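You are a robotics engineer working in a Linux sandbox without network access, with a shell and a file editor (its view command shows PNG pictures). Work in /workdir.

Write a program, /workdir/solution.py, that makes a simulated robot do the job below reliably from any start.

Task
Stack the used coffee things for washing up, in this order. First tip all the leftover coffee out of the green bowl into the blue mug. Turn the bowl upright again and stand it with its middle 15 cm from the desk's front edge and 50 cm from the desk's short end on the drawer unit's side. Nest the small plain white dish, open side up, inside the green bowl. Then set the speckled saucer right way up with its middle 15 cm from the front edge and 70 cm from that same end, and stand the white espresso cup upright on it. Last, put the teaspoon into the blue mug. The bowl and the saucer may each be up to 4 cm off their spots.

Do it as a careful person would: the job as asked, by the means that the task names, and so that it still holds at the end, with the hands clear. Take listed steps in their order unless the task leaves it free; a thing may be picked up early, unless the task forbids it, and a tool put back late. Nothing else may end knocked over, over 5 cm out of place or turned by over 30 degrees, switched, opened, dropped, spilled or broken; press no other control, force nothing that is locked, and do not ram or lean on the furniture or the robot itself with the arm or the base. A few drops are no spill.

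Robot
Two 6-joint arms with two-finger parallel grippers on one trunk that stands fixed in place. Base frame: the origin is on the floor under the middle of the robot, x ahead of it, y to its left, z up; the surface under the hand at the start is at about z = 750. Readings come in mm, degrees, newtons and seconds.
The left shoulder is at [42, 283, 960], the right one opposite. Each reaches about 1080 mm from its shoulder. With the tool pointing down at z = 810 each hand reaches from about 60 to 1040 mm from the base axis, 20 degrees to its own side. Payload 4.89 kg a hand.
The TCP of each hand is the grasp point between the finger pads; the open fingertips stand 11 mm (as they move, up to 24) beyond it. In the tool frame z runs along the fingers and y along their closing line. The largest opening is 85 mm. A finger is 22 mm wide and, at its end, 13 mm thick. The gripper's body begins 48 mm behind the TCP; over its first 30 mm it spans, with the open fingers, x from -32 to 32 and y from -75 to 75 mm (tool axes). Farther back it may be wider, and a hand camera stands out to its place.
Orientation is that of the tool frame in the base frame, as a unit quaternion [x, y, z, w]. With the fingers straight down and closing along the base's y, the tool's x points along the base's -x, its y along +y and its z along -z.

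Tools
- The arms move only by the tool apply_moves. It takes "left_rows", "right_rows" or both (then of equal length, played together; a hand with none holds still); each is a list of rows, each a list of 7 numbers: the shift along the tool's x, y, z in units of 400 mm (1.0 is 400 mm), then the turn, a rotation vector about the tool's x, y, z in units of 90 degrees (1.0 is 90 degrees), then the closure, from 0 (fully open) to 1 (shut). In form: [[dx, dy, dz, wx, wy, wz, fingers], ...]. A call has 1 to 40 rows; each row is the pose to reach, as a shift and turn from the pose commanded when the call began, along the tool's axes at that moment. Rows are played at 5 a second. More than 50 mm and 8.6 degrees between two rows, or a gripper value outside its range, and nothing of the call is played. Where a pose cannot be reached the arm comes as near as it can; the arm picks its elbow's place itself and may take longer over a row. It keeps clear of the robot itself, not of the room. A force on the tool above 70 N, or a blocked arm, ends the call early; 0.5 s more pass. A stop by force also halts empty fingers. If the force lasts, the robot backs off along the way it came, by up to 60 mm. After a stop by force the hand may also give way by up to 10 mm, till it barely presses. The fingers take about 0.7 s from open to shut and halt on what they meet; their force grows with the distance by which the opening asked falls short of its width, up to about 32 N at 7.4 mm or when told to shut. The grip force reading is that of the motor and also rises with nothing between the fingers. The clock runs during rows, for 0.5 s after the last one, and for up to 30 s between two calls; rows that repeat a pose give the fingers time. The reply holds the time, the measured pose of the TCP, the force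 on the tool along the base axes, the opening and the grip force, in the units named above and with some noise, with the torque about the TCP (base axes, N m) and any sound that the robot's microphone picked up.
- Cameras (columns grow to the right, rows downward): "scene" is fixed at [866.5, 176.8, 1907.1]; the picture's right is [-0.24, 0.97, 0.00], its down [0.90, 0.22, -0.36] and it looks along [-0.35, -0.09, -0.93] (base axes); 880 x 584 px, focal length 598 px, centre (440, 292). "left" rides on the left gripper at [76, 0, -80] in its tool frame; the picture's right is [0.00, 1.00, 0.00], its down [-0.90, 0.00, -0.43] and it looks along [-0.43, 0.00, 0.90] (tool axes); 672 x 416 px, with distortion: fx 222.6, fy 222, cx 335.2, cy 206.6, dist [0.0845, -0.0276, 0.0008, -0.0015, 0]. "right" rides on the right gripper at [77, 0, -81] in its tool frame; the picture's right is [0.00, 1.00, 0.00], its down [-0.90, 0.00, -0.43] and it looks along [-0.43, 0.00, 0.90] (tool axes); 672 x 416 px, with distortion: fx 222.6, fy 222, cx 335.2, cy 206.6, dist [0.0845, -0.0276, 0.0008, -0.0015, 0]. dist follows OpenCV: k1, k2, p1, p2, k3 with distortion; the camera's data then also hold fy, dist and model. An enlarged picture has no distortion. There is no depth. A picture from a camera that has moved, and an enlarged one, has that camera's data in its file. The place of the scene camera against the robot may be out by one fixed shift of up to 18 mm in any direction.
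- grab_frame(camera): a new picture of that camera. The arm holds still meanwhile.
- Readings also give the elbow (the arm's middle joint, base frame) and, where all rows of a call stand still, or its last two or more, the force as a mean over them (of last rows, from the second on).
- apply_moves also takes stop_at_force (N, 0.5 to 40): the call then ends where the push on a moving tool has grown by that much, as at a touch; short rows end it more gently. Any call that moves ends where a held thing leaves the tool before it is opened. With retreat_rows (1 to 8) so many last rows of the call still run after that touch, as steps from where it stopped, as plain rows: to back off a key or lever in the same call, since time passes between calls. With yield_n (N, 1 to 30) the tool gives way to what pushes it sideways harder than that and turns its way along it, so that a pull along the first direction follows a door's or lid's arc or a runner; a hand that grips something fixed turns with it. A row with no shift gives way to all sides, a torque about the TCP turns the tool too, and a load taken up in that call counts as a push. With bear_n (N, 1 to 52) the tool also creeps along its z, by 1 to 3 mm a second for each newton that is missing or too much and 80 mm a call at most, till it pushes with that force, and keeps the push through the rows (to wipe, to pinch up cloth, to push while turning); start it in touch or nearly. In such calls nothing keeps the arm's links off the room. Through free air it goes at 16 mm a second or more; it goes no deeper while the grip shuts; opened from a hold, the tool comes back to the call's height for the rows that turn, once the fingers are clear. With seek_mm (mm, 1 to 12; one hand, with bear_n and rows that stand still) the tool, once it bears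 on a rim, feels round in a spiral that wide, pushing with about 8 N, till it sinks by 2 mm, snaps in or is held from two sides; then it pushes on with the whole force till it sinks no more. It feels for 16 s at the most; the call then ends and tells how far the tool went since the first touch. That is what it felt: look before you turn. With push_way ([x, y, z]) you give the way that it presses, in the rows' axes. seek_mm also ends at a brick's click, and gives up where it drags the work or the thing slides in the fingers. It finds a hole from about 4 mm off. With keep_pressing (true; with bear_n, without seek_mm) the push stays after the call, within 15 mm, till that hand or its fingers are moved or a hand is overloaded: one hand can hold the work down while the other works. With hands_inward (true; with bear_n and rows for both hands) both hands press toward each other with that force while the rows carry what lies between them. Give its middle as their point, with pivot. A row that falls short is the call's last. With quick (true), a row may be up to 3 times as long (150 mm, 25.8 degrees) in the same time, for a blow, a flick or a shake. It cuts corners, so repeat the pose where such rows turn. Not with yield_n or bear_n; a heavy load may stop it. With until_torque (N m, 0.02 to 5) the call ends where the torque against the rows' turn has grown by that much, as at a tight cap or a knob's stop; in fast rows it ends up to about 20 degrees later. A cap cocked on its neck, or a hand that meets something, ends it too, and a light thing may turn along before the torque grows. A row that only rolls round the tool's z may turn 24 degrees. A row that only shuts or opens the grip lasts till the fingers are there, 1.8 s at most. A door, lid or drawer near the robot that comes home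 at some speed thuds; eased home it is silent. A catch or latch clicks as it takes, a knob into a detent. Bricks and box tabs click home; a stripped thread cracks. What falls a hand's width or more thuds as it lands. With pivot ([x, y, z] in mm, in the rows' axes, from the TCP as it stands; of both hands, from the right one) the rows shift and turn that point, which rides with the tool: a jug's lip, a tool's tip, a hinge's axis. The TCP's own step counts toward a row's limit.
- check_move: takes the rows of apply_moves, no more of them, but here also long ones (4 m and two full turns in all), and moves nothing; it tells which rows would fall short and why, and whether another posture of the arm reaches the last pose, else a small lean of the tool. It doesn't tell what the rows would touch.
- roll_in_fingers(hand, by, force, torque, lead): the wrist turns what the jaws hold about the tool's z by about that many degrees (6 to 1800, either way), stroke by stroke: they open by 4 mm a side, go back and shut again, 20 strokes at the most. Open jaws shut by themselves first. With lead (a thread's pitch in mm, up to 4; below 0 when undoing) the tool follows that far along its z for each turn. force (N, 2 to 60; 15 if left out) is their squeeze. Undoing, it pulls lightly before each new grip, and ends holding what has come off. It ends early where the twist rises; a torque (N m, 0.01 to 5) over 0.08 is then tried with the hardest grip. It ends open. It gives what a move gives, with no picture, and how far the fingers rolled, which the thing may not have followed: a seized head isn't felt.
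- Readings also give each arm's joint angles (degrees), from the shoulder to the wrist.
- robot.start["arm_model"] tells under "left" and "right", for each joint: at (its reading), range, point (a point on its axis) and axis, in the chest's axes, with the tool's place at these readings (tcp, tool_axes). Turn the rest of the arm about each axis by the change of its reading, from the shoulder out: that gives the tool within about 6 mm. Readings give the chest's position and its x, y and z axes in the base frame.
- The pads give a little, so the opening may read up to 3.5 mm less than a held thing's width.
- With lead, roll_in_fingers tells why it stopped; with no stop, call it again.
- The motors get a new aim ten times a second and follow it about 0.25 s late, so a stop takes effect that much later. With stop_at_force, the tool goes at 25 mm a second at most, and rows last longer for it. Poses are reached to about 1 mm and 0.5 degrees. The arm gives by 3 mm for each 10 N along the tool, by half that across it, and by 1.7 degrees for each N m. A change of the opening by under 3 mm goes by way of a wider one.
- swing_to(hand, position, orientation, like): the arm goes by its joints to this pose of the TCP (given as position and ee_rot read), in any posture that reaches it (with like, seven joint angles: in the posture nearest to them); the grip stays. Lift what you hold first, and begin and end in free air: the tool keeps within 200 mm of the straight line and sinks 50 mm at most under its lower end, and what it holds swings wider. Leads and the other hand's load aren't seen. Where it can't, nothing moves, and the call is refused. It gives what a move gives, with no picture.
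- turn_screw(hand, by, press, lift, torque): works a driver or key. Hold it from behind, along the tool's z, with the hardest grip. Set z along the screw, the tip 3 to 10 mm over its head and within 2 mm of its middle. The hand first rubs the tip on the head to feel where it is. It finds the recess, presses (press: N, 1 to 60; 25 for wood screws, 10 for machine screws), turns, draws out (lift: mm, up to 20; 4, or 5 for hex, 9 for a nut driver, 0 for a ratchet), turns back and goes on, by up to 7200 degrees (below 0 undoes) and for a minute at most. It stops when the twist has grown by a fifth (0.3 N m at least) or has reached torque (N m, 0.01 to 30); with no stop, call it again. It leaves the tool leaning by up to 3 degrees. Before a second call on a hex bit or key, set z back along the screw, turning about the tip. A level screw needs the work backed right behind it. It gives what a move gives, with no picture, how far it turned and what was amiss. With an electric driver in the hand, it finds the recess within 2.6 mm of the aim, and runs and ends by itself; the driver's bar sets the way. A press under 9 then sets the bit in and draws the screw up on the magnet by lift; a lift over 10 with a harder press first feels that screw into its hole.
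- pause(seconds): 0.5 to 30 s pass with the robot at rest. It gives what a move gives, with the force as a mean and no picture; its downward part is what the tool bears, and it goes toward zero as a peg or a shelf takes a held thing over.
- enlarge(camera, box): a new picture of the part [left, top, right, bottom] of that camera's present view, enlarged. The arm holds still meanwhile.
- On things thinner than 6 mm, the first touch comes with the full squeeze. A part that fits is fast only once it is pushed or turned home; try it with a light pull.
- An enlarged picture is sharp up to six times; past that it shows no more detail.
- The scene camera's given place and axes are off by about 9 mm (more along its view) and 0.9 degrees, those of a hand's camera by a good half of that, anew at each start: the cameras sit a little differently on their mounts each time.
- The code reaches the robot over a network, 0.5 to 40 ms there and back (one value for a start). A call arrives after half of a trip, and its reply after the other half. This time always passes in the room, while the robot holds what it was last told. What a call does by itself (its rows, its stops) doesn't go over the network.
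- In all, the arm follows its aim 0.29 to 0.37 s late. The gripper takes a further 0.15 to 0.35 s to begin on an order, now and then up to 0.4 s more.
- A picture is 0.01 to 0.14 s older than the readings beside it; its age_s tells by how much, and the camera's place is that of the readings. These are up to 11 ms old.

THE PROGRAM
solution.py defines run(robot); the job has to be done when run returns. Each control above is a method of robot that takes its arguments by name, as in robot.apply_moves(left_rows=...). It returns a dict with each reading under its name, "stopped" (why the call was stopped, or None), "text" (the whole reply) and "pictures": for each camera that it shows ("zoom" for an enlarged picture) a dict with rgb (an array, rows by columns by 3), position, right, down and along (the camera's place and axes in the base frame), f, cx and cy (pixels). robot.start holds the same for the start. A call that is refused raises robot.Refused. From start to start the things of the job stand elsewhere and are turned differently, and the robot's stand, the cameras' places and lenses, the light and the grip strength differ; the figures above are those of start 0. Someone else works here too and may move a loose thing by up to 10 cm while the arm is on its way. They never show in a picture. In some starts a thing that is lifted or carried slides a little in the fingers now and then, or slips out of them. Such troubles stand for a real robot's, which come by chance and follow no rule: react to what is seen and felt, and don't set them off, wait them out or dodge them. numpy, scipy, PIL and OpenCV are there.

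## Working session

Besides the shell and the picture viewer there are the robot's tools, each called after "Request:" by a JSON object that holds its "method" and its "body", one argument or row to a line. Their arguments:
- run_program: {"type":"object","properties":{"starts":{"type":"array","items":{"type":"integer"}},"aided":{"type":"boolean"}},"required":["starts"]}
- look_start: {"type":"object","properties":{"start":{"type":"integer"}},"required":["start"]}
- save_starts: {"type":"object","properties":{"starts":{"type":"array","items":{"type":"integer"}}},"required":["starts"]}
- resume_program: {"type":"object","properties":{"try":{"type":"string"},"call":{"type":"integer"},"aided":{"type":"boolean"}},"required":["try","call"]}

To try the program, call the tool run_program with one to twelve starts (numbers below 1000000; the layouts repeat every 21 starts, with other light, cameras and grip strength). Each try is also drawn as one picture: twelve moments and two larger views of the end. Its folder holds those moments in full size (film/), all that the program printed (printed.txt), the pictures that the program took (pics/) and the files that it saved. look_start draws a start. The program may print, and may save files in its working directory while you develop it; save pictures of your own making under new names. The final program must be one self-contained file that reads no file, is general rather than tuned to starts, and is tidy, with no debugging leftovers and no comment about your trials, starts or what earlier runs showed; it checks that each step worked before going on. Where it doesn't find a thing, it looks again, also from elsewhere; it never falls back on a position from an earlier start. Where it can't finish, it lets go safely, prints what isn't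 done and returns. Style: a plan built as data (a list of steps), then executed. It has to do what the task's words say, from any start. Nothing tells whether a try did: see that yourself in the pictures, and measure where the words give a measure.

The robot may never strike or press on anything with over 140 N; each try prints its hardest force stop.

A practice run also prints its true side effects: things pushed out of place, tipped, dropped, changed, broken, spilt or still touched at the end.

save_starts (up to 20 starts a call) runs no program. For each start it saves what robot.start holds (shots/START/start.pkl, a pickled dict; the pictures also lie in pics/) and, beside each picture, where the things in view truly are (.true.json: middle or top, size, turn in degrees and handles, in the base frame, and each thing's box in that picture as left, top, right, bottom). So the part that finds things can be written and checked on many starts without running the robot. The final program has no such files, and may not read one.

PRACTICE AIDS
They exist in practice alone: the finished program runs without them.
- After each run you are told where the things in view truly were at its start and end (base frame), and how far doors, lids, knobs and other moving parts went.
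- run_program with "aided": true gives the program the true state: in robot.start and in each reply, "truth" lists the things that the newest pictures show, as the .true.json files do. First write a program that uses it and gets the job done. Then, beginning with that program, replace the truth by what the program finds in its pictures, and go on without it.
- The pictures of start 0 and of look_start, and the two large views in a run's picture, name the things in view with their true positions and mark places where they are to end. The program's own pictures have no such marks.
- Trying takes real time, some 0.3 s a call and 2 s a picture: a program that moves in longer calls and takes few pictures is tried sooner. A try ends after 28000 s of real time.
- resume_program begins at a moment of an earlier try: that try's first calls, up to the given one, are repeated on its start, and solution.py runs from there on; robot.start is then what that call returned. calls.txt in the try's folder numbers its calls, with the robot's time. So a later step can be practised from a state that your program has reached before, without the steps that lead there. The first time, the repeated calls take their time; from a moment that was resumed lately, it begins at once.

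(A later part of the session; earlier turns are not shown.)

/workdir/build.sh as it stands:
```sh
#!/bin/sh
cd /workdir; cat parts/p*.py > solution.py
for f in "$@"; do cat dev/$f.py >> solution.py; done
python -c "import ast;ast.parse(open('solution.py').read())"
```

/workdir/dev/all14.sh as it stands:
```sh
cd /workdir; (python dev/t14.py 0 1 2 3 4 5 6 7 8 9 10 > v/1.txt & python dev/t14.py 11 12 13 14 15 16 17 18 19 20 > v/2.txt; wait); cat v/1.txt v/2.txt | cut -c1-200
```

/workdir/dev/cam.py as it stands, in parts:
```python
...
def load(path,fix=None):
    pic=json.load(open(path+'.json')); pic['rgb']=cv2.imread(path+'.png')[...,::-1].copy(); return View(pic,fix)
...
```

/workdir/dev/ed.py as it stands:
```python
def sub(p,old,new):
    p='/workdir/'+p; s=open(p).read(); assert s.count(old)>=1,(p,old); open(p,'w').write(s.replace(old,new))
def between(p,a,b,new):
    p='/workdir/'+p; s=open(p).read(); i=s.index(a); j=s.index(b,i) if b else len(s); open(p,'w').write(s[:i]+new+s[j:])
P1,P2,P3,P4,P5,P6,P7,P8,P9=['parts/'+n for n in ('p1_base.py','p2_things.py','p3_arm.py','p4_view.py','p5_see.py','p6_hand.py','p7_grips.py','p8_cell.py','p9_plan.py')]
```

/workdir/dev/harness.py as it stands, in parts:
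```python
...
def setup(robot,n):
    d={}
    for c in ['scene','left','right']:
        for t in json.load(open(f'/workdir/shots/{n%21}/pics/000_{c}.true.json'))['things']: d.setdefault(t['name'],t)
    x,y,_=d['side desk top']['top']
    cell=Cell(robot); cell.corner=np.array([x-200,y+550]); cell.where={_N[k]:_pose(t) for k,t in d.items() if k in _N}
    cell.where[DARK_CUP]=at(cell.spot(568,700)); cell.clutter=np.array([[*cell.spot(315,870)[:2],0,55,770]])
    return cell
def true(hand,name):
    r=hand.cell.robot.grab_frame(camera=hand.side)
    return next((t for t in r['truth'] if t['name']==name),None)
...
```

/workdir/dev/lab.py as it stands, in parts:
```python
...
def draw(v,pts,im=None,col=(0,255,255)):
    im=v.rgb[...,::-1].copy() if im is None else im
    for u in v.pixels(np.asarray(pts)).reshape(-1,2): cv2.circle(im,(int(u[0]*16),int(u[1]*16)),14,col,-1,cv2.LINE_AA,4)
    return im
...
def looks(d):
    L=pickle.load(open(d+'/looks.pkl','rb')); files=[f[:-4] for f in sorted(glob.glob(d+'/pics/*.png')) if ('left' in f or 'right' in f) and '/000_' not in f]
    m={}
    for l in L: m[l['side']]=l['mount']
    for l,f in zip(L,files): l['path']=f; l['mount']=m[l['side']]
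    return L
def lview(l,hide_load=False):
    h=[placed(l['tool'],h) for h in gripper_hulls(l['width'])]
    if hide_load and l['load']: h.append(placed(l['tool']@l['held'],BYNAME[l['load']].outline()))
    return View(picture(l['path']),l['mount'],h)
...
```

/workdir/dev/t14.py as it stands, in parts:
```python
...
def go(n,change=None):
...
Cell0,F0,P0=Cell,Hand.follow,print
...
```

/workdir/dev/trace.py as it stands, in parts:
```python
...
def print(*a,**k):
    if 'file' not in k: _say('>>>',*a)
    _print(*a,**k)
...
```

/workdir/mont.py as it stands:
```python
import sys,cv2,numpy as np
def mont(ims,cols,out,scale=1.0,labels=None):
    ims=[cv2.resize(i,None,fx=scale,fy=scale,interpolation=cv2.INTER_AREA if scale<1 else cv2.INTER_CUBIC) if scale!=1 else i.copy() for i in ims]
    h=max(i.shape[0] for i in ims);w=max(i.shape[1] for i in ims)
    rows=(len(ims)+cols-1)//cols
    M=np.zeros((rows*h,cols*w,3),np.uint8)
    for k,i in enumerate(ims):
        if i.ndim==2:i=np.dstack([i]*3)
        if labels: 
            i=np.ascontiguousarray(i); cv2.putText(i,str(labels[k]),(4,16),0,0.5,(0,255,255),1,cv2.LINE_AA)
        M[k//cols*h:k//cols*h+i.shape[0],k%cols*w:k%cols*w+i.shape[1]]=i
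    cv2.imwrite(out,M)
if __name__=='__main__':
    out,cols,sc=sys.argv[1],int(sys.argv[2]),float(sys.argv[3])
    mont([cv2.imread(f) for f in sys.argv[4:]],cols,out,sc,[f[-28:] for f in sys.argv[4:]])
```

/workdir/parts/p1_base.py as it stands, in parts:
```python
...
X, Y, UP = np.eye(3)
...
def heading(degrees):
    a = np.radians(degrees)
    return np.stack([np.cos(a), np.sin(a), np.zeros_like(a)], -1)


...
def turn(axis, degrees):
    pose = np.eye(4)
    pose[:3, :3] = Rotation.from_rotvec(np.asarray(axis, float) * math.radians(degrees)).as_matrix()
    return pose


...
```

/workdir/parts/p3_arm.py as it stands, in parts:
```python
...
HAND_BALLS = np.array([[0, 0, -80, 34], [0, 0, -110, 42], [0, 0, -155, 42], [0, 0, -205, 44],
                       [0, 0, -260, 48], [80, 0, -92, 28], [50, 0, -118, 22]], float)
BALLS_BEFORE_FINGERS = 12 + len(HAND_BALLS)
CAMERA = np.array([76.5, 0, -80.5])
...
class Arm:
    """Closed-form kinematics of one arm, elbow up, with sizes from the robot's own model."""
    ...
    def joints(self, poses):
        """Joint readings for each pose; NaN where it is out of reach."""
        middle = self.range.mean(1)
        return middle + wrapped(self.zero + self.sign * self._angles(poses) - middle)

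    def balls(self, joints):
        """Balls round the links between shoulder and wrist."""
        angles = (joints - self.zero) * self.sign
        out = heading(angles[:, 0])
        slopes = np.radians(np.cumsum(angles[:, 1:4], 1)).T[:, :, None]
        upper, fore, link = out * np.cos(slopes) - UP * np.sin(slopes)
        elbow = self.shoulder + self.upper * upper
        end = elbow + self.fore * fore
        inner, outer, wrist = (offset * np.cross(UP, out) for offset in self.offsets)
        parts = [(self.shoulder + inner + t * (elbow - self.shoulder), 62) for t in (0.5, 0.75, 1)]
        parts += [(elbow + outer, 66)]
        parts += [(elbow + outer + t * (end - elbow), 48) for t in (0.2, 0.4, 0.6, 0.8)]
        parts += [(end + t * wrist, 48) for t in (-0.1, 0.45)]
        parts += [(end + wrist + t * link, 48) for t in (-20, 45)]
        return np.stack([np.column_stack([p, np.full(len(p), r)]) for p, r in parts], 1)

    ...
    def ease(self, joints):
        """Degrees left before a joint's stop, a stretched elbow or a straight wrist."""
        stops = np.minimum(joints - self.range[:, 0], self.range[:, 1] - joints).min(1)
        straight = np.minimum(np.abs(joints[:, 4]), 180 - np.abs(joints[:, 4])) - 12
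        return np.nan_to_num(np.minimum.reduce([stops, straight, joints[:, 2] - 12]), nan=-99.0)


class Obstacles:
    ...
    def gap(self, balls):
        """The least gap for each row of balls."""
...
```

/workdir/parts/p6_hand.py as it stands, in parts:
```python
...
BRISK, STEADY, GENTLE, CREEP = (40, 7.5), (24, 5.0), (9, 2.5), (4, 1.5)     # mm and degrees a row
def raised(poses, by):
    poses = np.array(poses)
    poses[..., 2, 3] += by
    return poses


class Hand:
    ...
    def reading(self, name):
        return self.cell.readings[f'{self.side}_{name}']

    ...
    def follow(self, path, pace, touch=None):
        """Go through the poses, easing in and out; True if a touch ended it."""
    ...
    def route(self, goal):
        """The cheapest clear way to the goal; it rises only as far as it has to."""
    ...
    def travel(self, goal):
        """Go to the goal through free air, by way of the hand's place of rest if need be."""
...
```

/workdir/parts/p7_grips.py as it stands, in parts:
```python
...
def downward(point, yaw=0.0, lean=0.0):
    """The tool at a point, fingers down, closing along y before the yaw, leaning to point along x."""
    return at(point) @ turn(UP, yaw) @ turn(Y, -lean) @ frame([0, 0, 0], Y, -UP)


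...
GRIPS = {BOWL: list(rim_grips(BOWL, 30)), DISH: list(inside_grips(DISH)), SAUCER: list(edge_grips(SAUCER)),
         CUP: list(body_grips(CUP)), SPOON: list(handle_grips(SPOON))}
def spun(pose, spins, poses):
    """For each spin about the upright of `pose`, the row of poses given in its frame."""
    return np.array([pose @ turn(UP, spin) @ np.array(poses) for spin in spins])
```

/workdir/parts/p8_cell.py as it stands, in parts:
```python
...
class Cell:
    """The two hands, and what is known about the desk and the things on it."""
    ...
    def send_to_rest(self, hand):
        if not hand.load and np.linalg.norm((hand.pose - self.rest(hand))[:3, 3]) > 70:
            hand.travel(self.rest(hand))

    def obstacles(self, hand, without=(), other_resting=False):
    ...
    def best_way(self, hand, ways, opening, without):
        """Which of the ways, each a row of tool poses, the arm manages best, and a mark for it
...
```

```bash
cd /workdir; python dev/sum.py runs/032_start17 runs/032_start28 runs/032_start6 runs/032_start18; awk '$1>195' runs/032_start28/trace.txt | cut -c1-200
```

```text
== runs/032_start17
   28.3 green bowl right #3 225; 109.6 white dish left #3 345; 150.1 saucer right #1 150; 187; 216.0 teaspoon right #1 0;
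   holds spoon_in0.71
== runs/032_start28
   248.6 >>> put the teaspoon into the blue mug: stopped in row 10 (left hand): the arm was blocked (forearm on something outside); the commanded pose is now the measured on
   270.0 >>> put the teaspoon into the blue mug: stopped in row 10 (left hand): the arm was blocked (forearm on something outside); the commanded pose is now the measured on
   27.9 green bowl right #0 300; 110.5 white dish left #2 240; 147.0 saucer left #1 105; 180; 214.1 teaspoon left #13 0;
   holds spoon_in1.38
   166 look 21 saucer slid [0. 1. 3.] tilt 22
   250..258 green bowl moved [453.0, 204.0, 792.0] -> [461.0, 210.0, 779.0] tilt 0
   258..272 white dish moved [455.0, 208.0, 769.0] -> [464.0, 214.0, 782.0] tilt 21
   280..299 green bowl moved [473.0, 217.0, 779.0] -> [492.0, 231.0, 779.0] tilt 0
   280..299 white dish moved [467.0, 215.0, 769.0] -> [487.0, 228.0, 769.0] tilt 0
== runs/032_start6
   29.9 green bowl right #3 225; 114.2 white dish left #3 345; 156.7 saucer right #1 150; 195; 227.6 teaspoon right #0 0;
   holds spoon_in0.73
   248 look 30 teaspoon slid [ 7. -0. -3.] tilt 7
== runs/032_start18
   28.5 green bowl right #3 240; 110.4 white dish left #3 345; 150.0 saucer right #1 150; 187; 216.8 teaspoon right #1 0;
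   holds spoon_in0.48
 195.8     r apply 1 [877.0, -110.0, 794.0] w 60.8 ff 31.2 F [-0.6, 0.5, 2.5] 
 197.4     r apply 5 [877.0, -109.0, 818.0] w 60.8 ff 29.9 F [0.4, 0.6, -0.3] 
 197.4 hold espresso cup look 24 off [-0.2, -0.3, 0.0] tilt 0.7 err [0.2, 0.8, 0.9] tilt 1.2 true 0
 202.5     r apply 20 [482.0, -0.0, 901.0] w 60.8 ff 30.7 F [-0.6, -0.3, -0.9] 
 202.5 find saucer look 25 0.0s ([443.8, 1.5, 750.0], 30) err [0.8, 0.5] yaw -168 tilt 0
 204.7     r apply 6 [445.0, 1.0, 830.0] w 60.8 ff 30.9 F [0.2, -0.3, -0.4] 
 204.7 hold espresso cup look 26 off [0.6, 1.3, -0.7] tilt 1.0 err [1.9, 0.6, 1.2] tilt 1.0 true 1
 205.7     r apply 1 [444.0, 2.0, 830.0] w 60.8 ff 30.4 F [0.1, 0.6, -0.6] 
 208.0     r apply 7 [444.0, 1.0, 800.0] w 60.8 ff 31.0 F [0.2, -0.3, 0.3] stopped in row 7 (right hand): the force on the tool changed by as much as was asked; the commanded pose now l
 209.2     r apply 1 [444.0, 1.0, 800.0] w 80.1 ff 0.0 F [0.3, -0.3, -0.6] 
 211.2     r apply 7 [431.0, 1.0, 840.0] w 80.1 ff 0.1 F [0.7, -0.9, -0.3] 
 213.1     r apply 6 [417.0, 2.0, 918.0] w 80.1 ff 0.1 F [-0.1, 0.2, 0.0] 
 214.1     r apply 1 [414.0, 2.0, 944.0] w 80.1 ff 0.0 F [-0.1, 0.1, -0.3] 
 214.1 find espresso cup look 27 0.1s ([446.1, -1.0, 755.0], 105) err [4.1, -0.8] yaw 99 tilt 0
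 214.1 >>> done: stand the espresso cup in the saucer
 214.1 grip teaspoon left # 13 spin 0.0 1.0s
 219.4     r apply 17 [332.0, -560.0, 1120.0] w 80.1 ff 0.0 F [-0.3, 0.0, 0.4] 
 223.7     l apply 17 [866.0, 93.0, 868.0] w 24.0 ff 0.1 F [-0.3, 0.0, 0.2] 
 223.7 find teaspoon look 28 1.1s ([849.4, 102.6, 750.0], 153) err [0.4, 0.6] yaw 0 tilt 0
 226.7     l apply 6 [866.0, 95.0, 788.0] w 24.0 ff 0.2 F [0.3, -0.6, 0.1] 
 228.7     l apply 8 [865.0, 95.0, 774.0] w 24.0 ff 0.0 F [-0.7, -0.5, -0.2] stopped in row 7 (left hand): the force on the tool changed by as much as was asked; the commanded pose now li
 229.6     l apply 1 [866.0, 94.0, 775.0] w 24.0 ff 0.0 F [-0.2, -0.1, -0.4] 
 231.0     l apply 1 [866.0, 94.0, 775.0] w 7.6 ff 31.4 F [0.2, 0.0, 0.3] 
 232.7     l apply 5 [865.0, 94.0, 799.0] w 7.6 ff 30.5 F [-0.6, -0.9, -0.3] 
 238.5     l apply 25 [490.0, -209.0, 905.0] w 7.6 ff 30.8 F [-0.3, -0.4, 0.5] 
 238.5 find blue mug look 30 0.1s ([423.7, -170.9, 750.0], -5) err [1.5, 0.8] yaw 2 tilt 0
 243.3     l apply 19 [423.0, -172.0, 956.0] w 7.6 ff 30.8 F [-0.1, -0.2, 0.9] 
 245.4     l apply 7 [422.0, -167.0, 920.0] w 7.6 ff 30.4 F [0.6, 0.0, 0.1] 
 248.6     l apply 10 [421.0, -168.0, 869.0] w 7.6 ff 31.4 F [0.0, 0.4, -0.5] stopped in row 10 (left hand): the arm was blocked (forearm on something outside); the commanded pose is now t
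 248.6 >>> put the teaspoon into the blue mug: stopped in row 10 (left hand): the arm was blocked (forearm on something outside); the commanded pose is now the measured one
 250.1     l pause 0 [421.0, -167.0, 869.0] w 7.6 ff 30.5 F [-0.5, -0.8, -0.1] 
 258.2     l apply 29 [348.0, -172.0, 905.0] w 7.6 ff 30.8 F [0.2, 0.2, -0.2] 
 258.2 find blue mug look 32 0.0s ([424.5, -172.6, 750.0], -5) err [2.3, -1.0] yaw 2 tilt 0
 264.7     l apply 28 [424.0, -172.0, 956.0] w 7.6 ff 30.8 F [0.0, -0.5, -0.3] 
 266.7     l apply 7 [423.0, -168.0, 920.0] w 7.6 ff 30.2 F [-0.4, -0.3, -0.2] 
 270.0     l apply 10 [421.0, -171.0, 868.0] w 7.6 ff 31.0 F [-0.2, -0.4, 2.0] stopped in row 10 (left hand): the arm was blocked (forearm on something outside); the commanded pose is now t
 270.0 >>> put the teaspoon into the blue mug: stopped in row 10 (left hand): the arm was blocked (forearm on something outside); the commanded pose is now the measured one
 271.5     l pause 0 [422.0, -170.0, 867.0] w 7.6 ff 30.1 F [0.3, -1.0, 0.4] 
 279.6     l apply 29 [348.0, -173.0, 905.0] w 7.6 ff 30.7 F [0.3, 0.5, -0.8] 
 279.6 find blue mug look 34 0.0s ([424.3, -172.6, 750.0], -5) err [2.1, -0.9] yaw 2 tilt 0
 286.2     l apply 28 [424.0, -173.0, 956.0] w 7.6 ff 31.0 F [0.2, 0.6, -0.3] 
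 288.3     l apply 7 [422.0, -168.0, 920.0] w 7.6 ff 30.5 F [0.3, 0.3, 0.2] 
 291.7     l apply 10 [423.0, -168.0, 855.0] w 7.6 ff 31.5 F [0.2, -0.4, -0.4] 
 292.9     l apply 1 [423.0, -169.0, 856.0] w 24.2 ff 0.0 F [0.7, -1.2, 2.8] 
 295.9     l apply 12 [411.0, -124.0, 923.0] w 24.2 ff 0.0 F [0.5, -0.8, -0.5] 
 298.9     l apply 11 [402.0, -151.0, 999.0] w 24.2 ff 0.1 F [0.6, -0.5, -0.5] 
 298.9 spoon_in 1.38 look 35
 298.9 >>> done: put the teaspoon into the blue mug
 302.9     l apply 15 [391.0, 350.0, 1100.0] w 24.2 ff 0.1 F [0.3, 1.2, 0.1] 
```

View /workdir/runs/032_start28/film.png

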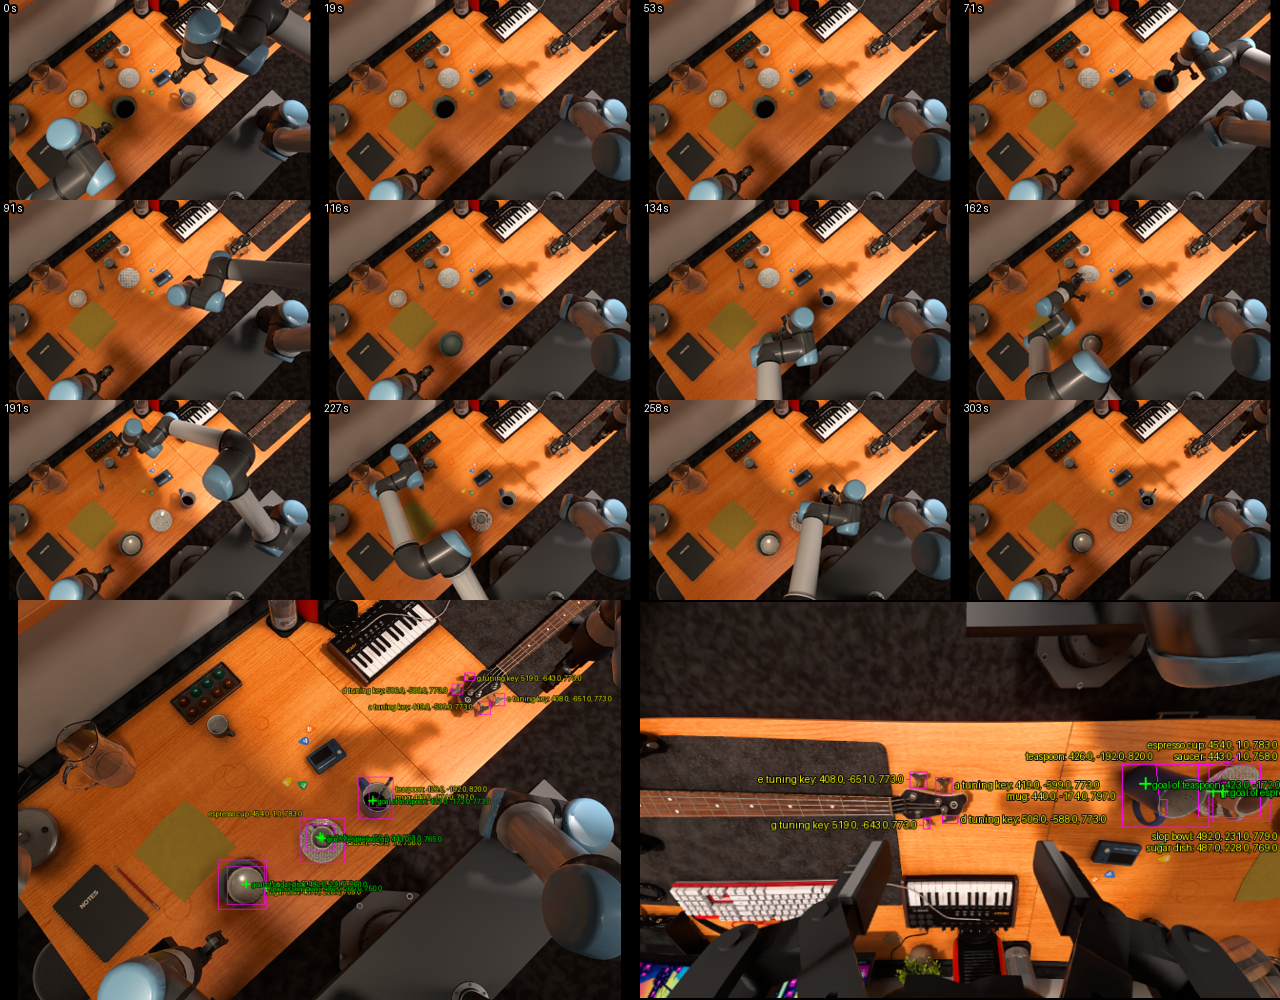

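```bash
cd /workdir; cat dev/lab.py | head -60; sed -n 1,60p dev/t14.py; ls runs/032_start28 runs/032_start28/film; tail -25 runs/032_start28/calls.txt | cut -c1-250
```

```text
import sys,json,glob,os,re,time,pickle
sys.path[:0]=['/workdir']
import numpy as np,cv2
from mont import mont
src=''.join(open(f).read() for f in sorted(glob.glob('/workdir/parts/p[1-6]*.py')))
exec(compile(src,'parts','exec'))
def picture(path):
    pic=json.load(open(path+'.json')); pic['rgb']=cv2.imread(path+'.png')[...,::-1].copy(); return pic
CAM=frame([76.5,0,-80.5],unit([-.9027,0,-.4303]),unit([-.4303,0,.9027]))
def view(path,mount=np.zeros(6),opening=85):
    p=picture(path)
    if 'scene' in path: return View(p)
    a=unit(p['along']); tool=frame(p['position'],unit(np.cross(a,p['right'])),a)@inverse(CAM)
    v=View(p,mount,[placed(tool,h) for h in gripper_hulls(opening)]); v.tool=tool; v.path=path
    return v
def mounts(d):
    f=d+'/mounts.pkl'
    if not os.path.exists(f):
        pickle.dump({s:calibrate([view(f[:-4]) for f in sorted(glob.glob(f'{d}/pics/*_{s}.png'))[:4]]) for s in('left','right')},open(f,'wb'))
    return pickle.load(open(f,'rb'))
def survey(d):
    m=mounts(d); return [view(f[:-4],m[s]) for s in('left','right') for f in sorted(glob.glob(f'{d}/pics/*_{s}.png'))[:4]]
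def grey(a,lo=0,hi=1): return np.dstack([np.uint8(np.clip((a-lo)/(hi-lo),0,1)*255)]*3)
NAMES={'slop bowl':BOWL,'mug':MUG,'sugar dish':DISH,'saucer':SAUCER,'espresso cup':CUP,'teaspoon':SPOON}
def true_pose(t):
    th=NAMES[t['name']]; p=at([*t['centre'][:2],t['foot_top_z'][0]])@turn(UP,t['yaw'])
    return p@at(-X*getattr(th,'handle',0)/2)
def truth(n):
    d={}
    for c in ['scene','left','right']:
        for t in json.load(open(f'/workdir/shots/{n%21}/pics/000_{c}.true.json'))['things']: d.setdefault(t['name'],t)
    x,y,_=d['side desk top']['top']
    return {NAMES[k]:true_pose(t) for k,t in d.items() if k in NAMES},np.array([x-200,y+550])
def draw(v,pts,im=None,col=(0,255,255)):
    im=v.rgb[...,::-1].copy() if im is None else im
    for u in v.pixels(np.asarray(pts)).reshape(-1,2): cv2.circle(im,(int(u[0]*16),int(u[1]*16)),14,col,-1,cv2.LINE_AA,4)
    return im
BYNAME={t.name:t for t in (BOWL,MUG,DISH,SAUCER,CUP,DARK_CUP,SPOON)}
def looks(d):
    L=pickle.load(open(d+'/looks.pkl','rb')); files=[f[:-4] for f in sorted(glob.glob(d+'/pics/*.png')) if ('left' in f or 'right' in f) and '/000_' not in f]
    m={}
    for l in L: m[l['side']]=l['mount']
    for l,f in zip(L,files): l['path']=f; l['mount']=m[l['side']]
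    return L
def lview(l,hide_load=False):
    h=[placed(l['tool'],h) for h in gripper_hulls(l['width'])]
    if hide_load and l['load']: h.append(placed(l['tool']@l['held'],BYNAME[l['load']].outline()))
    return View(picture(l['path']),l['mount'],h)
def ltruth(l,th):
    c=[t for t in l['truth'] or [] if NAMES.get(t['name']) is th and 'yaw' in t and 'foot_top_z' in t]
    if th is CUP and len(c)>1: c.sort(key=lambda t:-apart(t['centre'],l['where']['dark cup'][:3,3]) if 'dark cup' in l['where'] else 0)
    return c[0] if c else None
def shown(l,things=()):
    v=lview(l); im=v.rgb[...,::-1].copy(); im[v.free==0,0]=np.minimum(im[v.free==0,0],200)+40
    if l['load']: draw(v,placed(l['tool']@l['held'],BYNAME[l['load']].outline()[:16]),im,(255,255,0))
    for th in things:
        if th.name in l['where']: draw(v,placed(l['where'][th.name],th.outline()[:16]),im)
    return im
def sheet(d,idx,things=(),cols=3,scale=0.75,out='v/a.png'):
    L=looks(d); mont([shown(L[i],things) for i in idx],cols,out,scale,[str(i) for i in idx])
# plans the whole job on a kinematic stand-in, with true places instead of pictures
exec(open('/workdir/dev/lab.py').read()); sys.path.insert(0,'/workdir/dev'); import fake
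exec(compile(''.join(open(f).read() for f in sorted(glob.glob('/workdir/parts/p[7-9]*.py'))),'job','exec'))
vs=survey('runs/011_start4'); T4,c4=truth(4); mid=np.array([c4[0]+380,c4[1]-720,DESK_Z]); T4[DARK_CUP]=find(DARK_CUP,vs,at(mid),430); CL=find_clutter(vs,c4,T4)
def go(n,change=None):
    f=fake.Fake(n); T,c=truth(n); d=np.r_[c-c4,0]; T[DARK_CUP]=at(d)@T4[DARK_CUP]; out=[]
    if change: change(T)
    class C(Cell):
        def survey(s,a):
            s.call('pause',seconds=0); s.left.travel(raised(s.rest(s.left),30*a)); s.corner=c
            for h in (s.right,s.left): s.tour(h,35*a)
            s.where=dict(T); s.clutter=CL+[*d,0,0]
        def notice(s,*a): return True
        def glance(s,*a): return True
        def check_hold(s,*a): pass
        def choose_grip(s,th,*a):
            r=Cell0.choose_grip(s,th,*a); out.append('%s:%s%d/%d'%(th.name.split()[-1],r[0].side[0],[g is r[1] for g in GRIPS[th]].index(True),r[2])); return r
    Hand.look=Hand.snap=lambda *a:None
    def follow(s,path,pace,touch=None):
        if touch and pace is CREEP and not s.load and s.opening>20: F0(s,raised(path,6.5),pace); return True
        if touch and s.load and s.load is not SPOON: path=raised(path,8)
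        r=F0(s,path,pace); f.st[s.side+'_width']=s.cell.readings[s.side+'_width']=np.mean(s.grip.widths) if s.load else s.opening; return r
    Hand.follow=follow; globals()['Cell']=C; globals()['print']=lambda *a:out.append(str(a[0])) if not str(a[0]).startswith('done') else 0
    globals()['is_empty']=globals()['spoon_in']=lambda *a:True
    t=time.time(); run(f); P0(n,'%ds %dcalls cpu %d'%(f.st['t'],f.calls,time.time()-t),*out,flush=True)
Cell0,F0,P0=Cell,Hand.follow,print
if __name__=='__main__':
    for n in map(int,sys.argv[1:]): go(n)
runs/032_start28:
calls.txt
film
film.png
looks.pkl
pics
printed.txt
solution.py
trace.txt

runs/032_start28/film:
00_0s.png
01_19s.png
02_53s.png
03_71s.png
04_91s.png
05_116s.png
06_134s.png
07_162s.png
08_191s.png
09_227s.png
10_258s.png
11_303s.png
110 232.7 s grab_frame
111 238.5 s apply_moves
112 238.6 s grab_frame
113 243.3 s apply_moves
114 245.4 s apply_moves
115 248.6 s apply_moves
116 250.1 s pause
117 250.1 s grab_frame
118 258.2 s apply_moves
119 258.2 s grab_frame
120 264.7 s apply_moves
121 266.7 s apply_moves
122 270.0 s apply_moves
123 271.5 s pause
124 271.5 s grab_frame
125 279.6 s apply_moves
126 279.6 s grab_frame
127 286.2 s apply_moves
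128 288.3 s apply_moves
129 291.7 s apply_moves
130 292.9 s apply_moves
131 295.9 s apply_moves
132 298.9 s apply_moves
133 299.0 s grab_frame
134 302.9 s apply_moves
```

```bash
cd /workdir; cat > dev/t21.py <<'EOF'
exec(open('/workdir/dev/lab.py').read())
np.set_printoptions(suppress=True,precision=1,linewidth=150)
st=pickle.load(open('shots/28/start.pkl','rb')); A=Arm(st,'left')
L=looks('runs/032_start28')
print(A.offsets,A.upper,A.fore,A.link,A.hand)
for i in (31,33):
    l=L[i]; print(l['t'],l['tool']); j=A.joints(l['tool'][None]); print(j); print(A.balls(j)[0]); print({k:v[:3,3] for k,v in l['where'].items()})
EOF
python dev/t21.py
```

```text
[-138.   -7. -134.] 425.00057855865714 392.03693517042717 100.01079991470323 242.10064920652195
250.1 [[  -0.1    1.     0.2  421. ]
 [   0.4    0.3   -0.9 -167.3]
 [  -0.9    0.    -0.4  868.6]
 [   0.     0.     0.     1. ]]
[[ 34.4  47.4 117.8 227.8  52.6 -17.8]]
[[ 111.2  217.8 1103.9   62. ]
 [ 175.8  173.6 1175.7   62. ]
 [ 240.4  129.4 1247.6   62. ]
 [ 314.3  237.6 1247.6   66. ]
 [ 330.8  226.3 1171.8   48. ]
 [ 347.3  215.  1096.    48. ]
 [ 363.7  203.8 1020.1   48. ]
 [ 380.2  192.5  944.3   48. ]
 [ 408.2  198.1  868.5   48. ]
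 [ 366.6  137.3  868.5   48. ]
 [ 317.4   81.6  850.7   48. ]
 [ 342.1   64.7  908.4   48. ]]
{'green bowl': array([450. , 202.8, 750. ]), 'blue mug': array([ 423.7, -170.9,  750. ]), 'white dish': array([449.4, 203.2, 755. ]), 'saucer': array([443.8,   1.5, 750. ]), 'espresso cup': array([446.1,  -1. , 755. ]), 'dark cup': array([875.5,   3.2, 750. ]), 'teaspoon': array([849.4, 102.6, 750. ])}
271.5 [[  -0.1    1.     0.2  422.4]
 [   0.4    0.3   -0.9 -170. ]
 [  -0.9    0.    -0.4  867.1]
 [   0.     0.     0.     1. ]]
[[ 34.6  47.8 117.3 227.9  52.9 -17.4]]
[[ 111.2  217.  1102.8   62. ]
 [ 176.   172.3 1174.1   62. ]
 [ 240.9  127.6 1245.4   62. ]
 [ 315.2  235.4 1245.4   66. ]
 [ 331.8  224.  1169.6   48. ]
 [ 348.4  212.5 1093.9   48. ]
 [ 365.   201.1 1018.1   48. ]
 [ 381.6  189.6  942.3   48. ]
 [ 409.8  194.9  866.6   48. ]
 [ 368.   134.3  866.6   48. ]
 [ 318.6   78.8  848.8   48. ]
 [ 343.1   61.9  906.6   48. ]]
{'green bowl': array([450. , 202.8, 750. ]), 'blue mug': array([ 424.5, -172.6,  750. ]), 'white dish': array([449.4, 203.2, 755. ]), 'saucer': array([443.8,   1.5, 750. ]), 'espresso cup': array([446.1,  -1. , 755. ]), 'dark cup': array([875.5,   3.2, 750. ]), 'teaspoon': array([849.4, 102.6, 750. ])}
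```

View /workdir/runs/032_start28/film/10_258s.png

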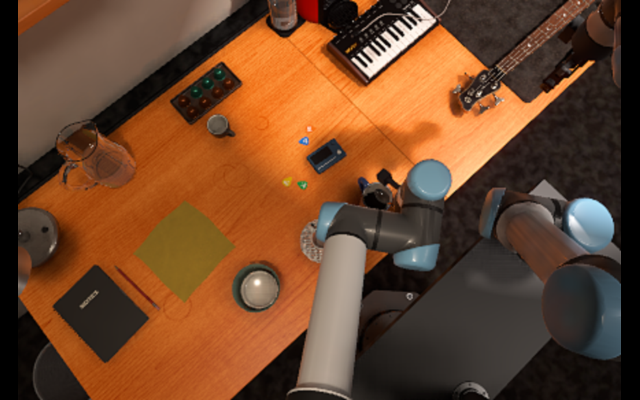

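```bash
cd /workdir; cat > dev/x3.py <<'EOF'
def run(robot):
    import pickle
    cell=setup(robot,28); h=cell.left; cell.send_to_rest(cell.right); rng=np.random.default_rng(1)
    out=[]; got={8:0,9:0,10:0,11:0}
    for k in range(200000):
        if len(out)>=22: break
        pose=downward([rng.uniform(300,800),rng.uniform(-100,650),900],rng.uniform(0,360),rng.uniform(75,110))@turn(UP,rng.choice([0,90,180,270]))
        b,j=h.balls(pose[None],85); b=b[0]
        if not h.arm.ease(j)[0]>8: continue
        low=b[:,2]-b[:,3]; i=low.argmin()
        pose=raised(pose,750+60-low[i]); b,j=h.balls(pose[None],85); b=b[0]; low=b[:,2]-b[:,3]; i=low.argmin()
        if not h.arm.ease(j)[0]>8 or i not in got or got[i]>=(10 if i==8 else 7): continue
        if not(370<b[i,0]<600 and 230<b[i,1]<430) or low[12:].min()<low[i]+45 or low[:4].min()<low[i]+60: continue
        deep=raised(pose,-75); bb,jj=h.balls(deep[None],85)
        if not h.arm.ease(jj)[0]>8 or cell.obstacles(h).gap(bb)[0]<35: continue
        if h.route(pose) is None: continue
        h.travel(pose); msg=''
        try: h.follow(deep,(2.2,1))
        except Trouble as t: msg=str(t)
        p=h.pose; b,j=h.balls(p[None],85); got[i]+=1
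        out.append((p,h.reading('joint angles'),msg)); pickle.dump(out,open('probe.pkl','wb'))
        print(i,np.round(b[0,7:12,2]-750).tolist(),np.round(j[0]).tolist(),msg[30:90],file=open('log.txt','a'))
        h.follow(raised(pose,30),STEADY)
EOF
./build.sh harness x3
```

```text
(no output)
```

Request:
{"method": "run_program", "body": {
  "starts": [28],
  "aided": true
}}

```text
start 28: the program ran to its end; ended at 114 s after 22 calls; force stops 0; side effects: pressed on side desk with the arm or base; picture: runs/033_start28/film.png
truly, at the start (base frame, mm): slop bowl middle [620.0, 105.0, 779.0], turned -90.0 degrees; mug middle [441.0, -174.0, 797.0], turned -7.0 degrees; side desk top top [500.0, 150.0, 750.0], turned -90.0 degrees; sugar dish middle [835.0, 260.0, 765.0], turned -90.0 degrees; saucer middle [745.0, -25.0, 758.0], turned -90.0 degrees; espresso cup middle [887.0, -105.0, 778.0], turned 26.0 degrees; teaspoon middle [849.0, 102.0, 757.0], turned 153.0 degrees; cleaning cloth middle [678.0, 293.0, 751.0]
truly, at the end (base frame, mm): slop bowl middle [620.0, 105.0, 779.0], turned -90.0 degrees; mug middle [441.0, -174.0, 797.0], turned -7.0 degrees; side desk top top [500.0, 150.0, 750.0], turned -90.0 degrees; sugar dish middle [835.0, 260.0, 765.0], turned -90.0 degrees; saucer middle [745.0, -25.0, 758.0], turned -90.0 degrees; espresso cup middle [887.0, -105.0, 778.0], turned 26.0 degrees; teaspoon middle [849.0, 102.0, 757.0], turned 153.0 degrees; pencil middle [680.0, 450.0, 754.0], turned 7.0 degrees; cleaning cloth middle [678.0, 293.0, 751.0]; water jug middle [980.0, 320.0, 855.0], turned 110.0 degrees; notebook middle [690.0, 560.0, 756.0], turned -84.0 degrees; desk lamp middle [886.0, 570.0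, 978.0], turned -78.0 degrees; a tuning key middle [419.0, -599.0, 773.0], turned to -0.0 degrees (shut 0.0, open 540.0); e tuning key middle [408.0, -651.0, 773.0], turned to -0.0 degrees (shut 0.0, open 540.0); desk lamp switch middle [966.0, 539.0, 772.0], slid to -0.0 (shut 0.0, open 2.0); d tuning key middle [506.0, -588.0, 773.0], turned to 0.0 degrees (shut 0.0, open 540.0)
truly, parts that move: a tuning key turns from 0 (shut) to 540 (open) degrees: -0 at the start, -0 to -0 on the way, -0 at the end; e tuning key turns from 0 (shut) to 540 (open) degrees: -0 at the start, -0 to -0 on the way, -0 at the end; d tuning key turns from 0 (shut) to 540 (open) degrees: 0 at the start, 0 to 0 on the way, 0 at the end; g tuning key turns from 0 (shut) to 540 (open) degrees: 0 at the start, 0 to 0 on the way, 0 at the end; desk lamp switch slides from 0 (shut) to 2 (open) mm: -0 at the start, -0 to -0 on the way, -0 at the end
```

```bash
cd /workdir; cat $(ls -dt runs/* | head -1)/log.txt
```

```text
10 [158.0, 83.0, 83.0, 63.0, 128.0] [5.0, 54.0, 108.0, 250.0, 141.0, -88.0]  the arm was blocked (forearm on something outside); the com
10 [157.0, 84.0, 84.0, 64.0, 128.0] [-8.0, 56.0, 103.0, 260.0, 70.0, -87.0]  the arm was blocked (forearm on something outside); the com
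10 [158.0, 83.0, 83.0, 64.0, 126.0] [-12.0, 54.0, 110.0, 235.0, 136.0, -166.0]  the arm was blocked (forearm on something outside); the com
10 [160.0, 84.0, 84.0, 65.0, 128.0] [-6.0, 54.0, 111.0, 243.0, 149.0, -80.0]  the arm was blocked (forearm on something outside); the com
10 [158.0, 83.0, 83.0, 63.0, 128.0] [-3.0, 54.0, 108.0, 254.0, 107.0, -0.0]  the arm was blocked (forearm on something outside); the com
10 [153.0, 82.0, 82.0, 63.0, 127.0] [2.0, 58.0, 97.0, 255.0, 118.0, -5.0]  the arm was blocked (forearm on something outside); the com
10 [158.0, 82.0, 82.0, 62.0, 127.0] [-0.0, 54.0, 112.0, 254.0, 110.0, -89.0]  the arm was blocked (forearm on something outside); the com
```

```bash
cd /workdir; cat > /tmp/e.py <<'EOF'
exec(open('/workdir/dev/ed.py').read())
sub(P3,'''        parts += [(elbow + outer + t * (end - elbow), 48) for t in (0.2, 0.4, 0.6, 0.8)]
        parts += [(end + t * wrist, 48) for t in (-0.1, 0.45)]
        parts += [(end + wrist + t * link, 48) for t in (-20, 45)]''','''        parts += [(elbow + outer + t * (end - elbow), 60) for t in (0.22, 0.45, 0.68, 0.9, 1.08)]
        parts += [(end + t * wrist, 54) for t in (-0.1, 0.45)]
        parts += [(end + wrist + t * link, 54) for t in (-25, 45)]''')
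sub(P3,'[0, 0, -260, 48]','[0, 0, -262, 54]')
sub(P3,'BALLS_BEFORE_FINGERS = 12 +','BALLS_BEFORE_FINGERS = 13 +')
EOF
python /tmp/e.py; ./build.sh; time sh dev/all14.sh
```

```text
0 194s 86calls cpu 13 bowl:r0/165 dish:l1/135 saucer:l0/285 cup:r2/0 teaspoon:r0/0
1 195s 86calls cpu 14 bowl:r3/60 dish:l1/135 saucer:l0/285 cup:r1/180 teaspoon:r19/0
2 194s 86calls cpu 12 bowl:r3/120 dish:l1/135 saucer:r0/270 cup:r1/225 teaspoon:r18/0
3 192s 86calls cpu 12 bowl:r3/45 dish:l1/150 saucer:l0/285 cup:r1/180 teaspoon:r0/0
4 198s 86calls cpu 10 bowl:r0/345 dish:l1/135 saucer:l1/195 cup:r1/180 teaspoon:r24/0
5 198s 86calls cpu 13 bowl:r0/75 dish:l1/135 saucer:l0/285 cup:r1/180 teaspoon:r19/0
6 87s 30calls cpu 4 bowl:r3/330 stand the white dish in the green bowl: there is no room to take the white dish stand the white dish in the green bowl: there is no room to take the white dish stand th
7 198s 87calls cpu 12 bowl:r0/75 dish:l2/330 saucer:l0/285 cup:r1/0 teaspoon:l13/0
8 201s 87calls cpu 12 bowl:r3/330 dish:l2/330 saucer:l0/285 cup:r3/180 teaspoon:l15/0
9 202s 88calls cpu 13 bowl:r0/345 dish:l1/135 saucer:l0/285 cup:r3/135 teaspoon:l13/0
10 195s 86calls cpu 12 bowl:r0/345 dish:l1/135 saucer:l1/195 cup:r3/180 teaspoon:r1/0
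11 197s 86calls cpu 11 bowl:r3/330 dish:l1/135 saucer:r0/285 cup:r2/0 teaspoon:r0/0
12 204s 88calls cpu 11 bowl:r3/60 dish:l1/135 saucer:l1/195 cup:r1/180 teaspoon:l0/0
13 201s 87calls cpu 24 bowl:r0/270 dish:l1/135 saucer:l0/285 cup:r1/180 teaspoon:r18/0
14 200s 88calls cpu 12 bowl:r3/330 dish:l1/135 saucer:l0/285 cup:r3/180 teaspoon:r24/0
15 199s 87calls cpu 12 bowl:r3/330 dish:l1/135 saucer:l0/285 cup:r1/180 teaspoon:l0/0
16 201s 87calls cpu 25 bowl:r3/30 dish:l1/135 saucer:l0/285 cup:r1/180 teaspoon:r18/0
17 198s 86calls cpu 12 bowl:r3/315 dish:l3/15 saucer:l0/285 cup:r2/225 teaspoon:r0/0
18 86s 30calls cpu 4 bowl:r3/45 stand the white dish in the green bowl: there is no room to take the white dish stand the white dish in the green bowl: there is no room to take the white dish stand th
19 202s 88calls cpu 15 bowl:r0/30 dish:l1/135 saucer:l0/285 cup:r1/180 teaspoon:l15/0
20 193s 86calls cpu 12 bowl:r0/345 dish:l1/135 saucer:l0/285 cup:r1/180 teaspoon:r1/0
real	2m31.785s
user	4m15.418s
sys	0m4.055s
```

```bash
cd /workdir; cat > dev/t22.py <<'EOF'
# top grip choices with the binding ball / obstacle
import sys; args=sys.argv[1:]; sys.argv=sys.argv[:1]
exec(open('/workdir/dev/t14.py').read().split("if __name__")[0])
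np.set_printoptions(suppress=True,precision=0,linewidth=150)
name=args[0]; CG=Cell.choose_grip
def why(s,h,poses,opening,wo):
    b,j=h.balls(poses,opening); ob=s.obstacles(h,wo,True); g=ob.gap(b.reshape(-1,1,4)).reshape(b.shape[:2]); a,i=np.unravel_index(g.argmin(),g.shape)
    desk=(b[:,:BALLS_BEFORE_FINGERS,2]-b[:,:BALLS_BEFORE_FINGERS,3]).min()-750
    return 'gap %d ball %d at %s links %d desk %d ease %d'%(g.min(),i,b[a,i,:3],g[:,:13].min(),desk,h.arm.ease(j).min())
def cg(s,th,uses,wo):
    if name in th.name:
        ch=[]
        for h in s.hands:
            for k,g in enumerate(GRIPS[th]):
                ways=spun(s.where[th],g.spins,[g.hover,g.entry,g.pose]); i,m=s.best_way(h,ways,g.opening,[th,*wo]); u,m2=s.best_way(h,uses@g.pose,g.opening,[th,*wo])
                if m>-900 and m2>-900: ch.append((m+m2-g.cost,h.side[0],k,g.spins[i],'| take',why(s,h,ways[i],g.opening,[th,*wo]),'| use',u*15,why(s,h,uses[u]@g.pose,g.opening,[th,*wo])))
        for c in sorted(ch,key=lambda c:-c[0])[:int(args[1])]: P0('  %d'%c[0],*c[1:])
        raise SystemExit
    return CG(s,th,uses,wo)
Cell.choose_grip=cg
for n in map(int,args[2:]):
    P0(n)
    try: go(n)
    except SystemExit: pass
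EOF
(python dev/t22.py dish 3 6 18 17 3 > v/1.txt & python dev/t22.py spoon 5 7 9 8 > v/2.txt; wait); cat v/1.txt v/2.txt
```

```text
6
  -466 l 4 345.0 | take gap -19 ball 8 at [875. 218. 972.] links -19 desk 63 ease 4 | use 15 gap 120 ball 8 at [ 540.  271. 1092.] links 120 desk 68 ease 56
  -466 l 3 165.0 | take gap -19 ball 8 at [875. 218. 972.] links -19 desk 39 ease 4 | use 270 gap 171 ball 11 at [327. 240. 981.] links 171 desk 44 ease 29
18
  -473 l 3 240.0 | take gap -26 ball 8 at [881. 257. 971.] links -26 desk 39 ease 6 | use 30 gap 106 ball 11 at [243. 152. 959.] links 106 desk 44 ease 29
  -479 l 4 45.0 | take gap -32 ball 8 at [888. 285. 974.] links -32 desk 63 ease 5 | use 270 gap 169 ball 25 at [508. 116. 844.] links 220 desk 68 ease 49
17
  107 l 3 15.0 | take gap 31 ball 28 at [981. -17. 797.] links 46 desk 39 ease 10 | use 285 gap 174 ball 11 at [349. 236. 964.] links 174 desk 44 ease 32
  102 l 4 195.0 | take gap 31 ball 22 at [981. -17. 797.] links 46 desk 63 ease 2 | use 30 gap 131 ball 8 at [ 567.  299. 1087.] links 131 desk 68 ease 58
3
  116 l 1 150.0 | take gap 24 ball 25 at [954. 161. 964.] links 47 desk 69 ease 19 | use 285 gap 209 ball 20 at [526. 154. 771.] links 211 desk 74 ease 35
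  115 l 3 165.0 | take gap 26 ball 18 at [843. 118. 818.] links 68 desk 39 ease 39 | use 285 gap 177 ball 11 at [346. 272. 971.] links 177 desk 44 ease 29
  113 l 2 315.0 | take gap 25 ball 31 at [971. 159. 964.] links 41 desk 73 ease 17 | use 15 gap 183 ball 31 at [533.  99. 852.] links 191 desk 78 ease 51
7
  106 l 13 0.0 | take gap 19 ball 29 at [847.  59. 806.] links 37 desk 72 ease 25 | use 30 gap 22 ball 20 at [ 423. -190.  873.] links 161 desk 61 ease 24
  101 l 15 0.0 | take gap 25 ball 29 at [851.  66. 814.] links 26 desk 73 ease 23 | use 30 gap 22 ball 20 at [ 423. -191.  873.] links 154 desk 62 ease 24
  101 l 19 0.0 | take gap 31 ball 28 at [835.  58. 805.] links 93 desk 68 ease 52 | use 45 gap 21 ball 27 at [ 418. -150.  875.] links 122 desk 28 ease 7
  100 l 12 0.0 | take gap 19 ball 23 at [847.  59. 806.] links 37 desk 72 ease 8 | use 15 gap 22 ball 20 at [ 410. -158.  873.] links 152 desk 125 ease 34
  99 r 22 0.0 | take gap 27 ball 23 at [832.  59. 804.] links 122 desk 73 ease 20 | use 75 gap 20 ball 21 at [ 405. -154.  875.] links 98 desk 96 ease 34
9
  115 l 13 0.0 | take gap 46 ball 31 at [848.  34. 846.] links 113 desk 72 ease 36 | use 150 gap 22 ball 20 at [ 498. -196.  873.] links 32 desk 40 ease 52
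  109 l 12 0.0 | take gap 46 ball 25 at [848.  34. 846.] links 113 desk 72 ease 21 | use 30 gap 22 ball 20 at [ 467. -196.  873.] links 151 desk 125 ease 24
  108 l 9 0.0 | take gap 46 ball 31 at [868.  52. 856.] links 66 desk 73 ease 15 | use 90 gap 25 ball 20 at [ 500. -213.  876.] links 96 desk 99 ease 29
  107 l 15 0.0 | take gap 58 ball 30 at [843.  52. 835.] links 104 desk 73 ease 44 | use 150 gap 22 ball 20 at [ 499. -195.  873.] links 43 desk 38 ease 48
  106 l 8 0.0 | take gap 46 ball 25 at [868.  52. 856.] links 66 desk 69 ease 14 | use 45 gap 25 ball 26 at [ 490. -223.  876.] links 193 desk 150 ease 30
8
  107 l 15 0.0 | take gap 31 ball 8 at [826. 313. 995.] links 31 desk 73 ease 34 | use 120 gap 22 ball 20 at [ 412. -246.  873.] links 24 desk 39 ease 47
  105 l 18 0.0 | take gap 39 ball 8 at [817. 242. 987.] links 39 desk 71 ease 32 | use 30 gap 21 ball 27 at [ 413. -257.  875.] links 90 desk 95 ease 13
  101 l 19 0.0 | take gap 39 ball 8 at [817. 242. 987.] links 39 desk 68 ease 32 | use 30 gap 21 ball 21 at [ 413. -257.  875.] links 90 desk 28 ease 9
  98 l 20 0.0 | take gap 28 ball 18 at [925. 199. 901.] links 65 desk 73 ease 44 | use 30 gap 20 ball 27 at [ 414. -260.  875.] links 91 desk 96 ease 20
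  93 l 13 0.0 | take gap 8 ball 8 at [ 856.  288. 1011.] links 8 desk 72 ease 16 | use 120 gap 22 ball 20 at [ 411. -247.  873.] links 24 desk 38 ease 46
```

```bash
cd /workdir; python - <<'EOF'
import json,glob
for n in (6,18,17,3,0):
    d={}
    for c in ['scene','left','right']:
        for t in json.load(open(f'shots/{n}/pics/000_{c}.true.json'))['things']: d.setdefault(t['name'],t)
    x,y,_=d['side desk top']['top']
    print(n,(x-200,y+550),{k:v for k,v in d.get('water jug',{}).items() if k!='box'}, d['sugar dish']['centre'])
print(d.keys())
EOF
ls runs/032_start18/film; python - <<'EOF'
exec(open('/workdir/dev/lab.py').read())
L=looks('runs/032_start18')
for i,l in enumerate(L): print(i,l['side'],round(l['t']),l['load'],l['tool'][:3,3].round())
EOF
```

```text
6 (300.0, 600.0) {} [1008.0, 29.0, 765.0]
18 (300.0, 650.0) {} [1028.0, 89.0, 765.0]
17 (350.0, 600.0) {} [998.0, 37.0, 765.0]
3 (350.0, 650.0) {} [956.0, 96.0, 765.0]
0 (300.0, 650.0) {} [835.0, 210.0, 765.0]
dict_keys(['slop bowl', 'mug', 'side desk top', 'sugar dish', 'saucer', 'espresso cup', 'teaspoon', 'tuner power button', 'chromatic tuner', 'pick'])
00_0s.png
01_20s.png
02_53s.png
03_72s.png
04_85s.png
05_107s.png
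06_123s.png
07_146s.png
08_168s.png
09_198s.png
10_221s.png
11_256s.png
0 left 3 None [ 389.  349. 1098.]
1 right 6 None [ 419. -252. 1078.]
2 right 9 None [ 678. -154. 1061.]
3 right 13 None [ 629.  -72. 1039.]
4 left 21 None [ 368.  318. 1101.]
5 left 25 None [ 682.   27. 1061.]
6 left 28 None [ 627.  128. 1041.]
7 right 58 None [554. -29. 922.]
8 right 66 green bowl [559. -14. 826.]
9 right 75 green bowl [ 421. -260.  971.]
10 right 75 green bowl [ 421. -260.  971.]
11 right 95 green bowl [ 390. -226.  911.]
12 right 100 green bowl [392. 139. 827.]
13 right 110 None [446. 122. 939.]
14 left 121 None [1004.   92.  892.]
15 left 129 white dish [1028.   90.  802.]
16 left 137 white dish [457. 169. 927.]
17 left 139 white dish [445. 152. 858.]
18 left 150 None [431. 124. 945.]
19 right 158 None [647. -19. 861.]
20 right 168 saucer [696. -47. 840.]
21 right 172 saucer [386. -31. 844.]
22 right 187 None [416. -55. 939.]
23 right 191 None [ 853. -162.  910.]
24 right 200 espresso cup [ 867. -141.  818.]
25 right 205 espresso cup [440. -14. 900.]
26 right 207 espresso cup [448. -49. 828.]
27 right 217 None [456. -77. 943.]
28 right 221 None [706.  63. 865.]
29 right 230 teaspoon [724.  52. 801.]
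30 right 235 teaspoon [ 467. -191.  960.]
31 right 252 None [ 511. -371.  999.]
```

```bash
cd /workdir; python - <<'EOF'
exec(open('/workdir/dev/lab.py').read())
np.set_printoptions(suppress=True,precision=0,linewidth=150)
L=looks('runs/032_start18')
seen=set()
for l in L:
    for t in l['truth'] or []:
        if t['name'] in('water jug','desk lamp') and t['name'] not in seen: seen.add(t['name']); print(t)
# draw keep-out of jug on views
c=L[-1]['corner']; ims=[]
for i in (5,6,2,3,14):
    v=lview(L[i]); im=v.rgb[...,::-1].copy()
    ctr=np.array([c[0]+680,c[1]-372,750.])
    for r,h,col in ((55,210,(255,255,0)),(55,0,(0,255,0))): draw(v,ctr+heading(np.arange(0,360,10.))*r+UP*h,im,col)
    ims.append(im)
mont(ims[:4],2,'v/a.png',1.0)
st=pickle.load(open('shots/18/start.pkl','rb')); A=Arm(st,'left')
for i in (14,15): print(A.balls(A.joints(L[i]['tool'][None]))[0][6:])
EOF
```

```text
{'name': 'water jug', 'centre': [980.0, 270.0, 855.0], 'size': [175.0, 119.0, 210.0], 'yaw': 110.0, 'tilt': 0, 'foot_top_z': [750.0, 960.0], 'handles': [[953.0, 345.0, 884.0]]}
[[ 704.  289. 1072.   60.]
 [ 788.  273. 1058.   60.]
 [ 856.  259. 1046.   60.]
 [ 830.  285. 1051.   54.]
 [ 816.  213. 1051.   54.]
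 [ 781.  145. 1039.   54.]
 [ 840.  133. 1074.   54.]]
[[728. 285. 983.  60.]
 [812. 269. 968.  60.]
 [880. 255. 956.  60.]
 [853. 281. 961.  54.]
 [839. 209. 961.  54.]
 [804. 141. 948.  54.]
 [864. 129. 984.  54.]]
```

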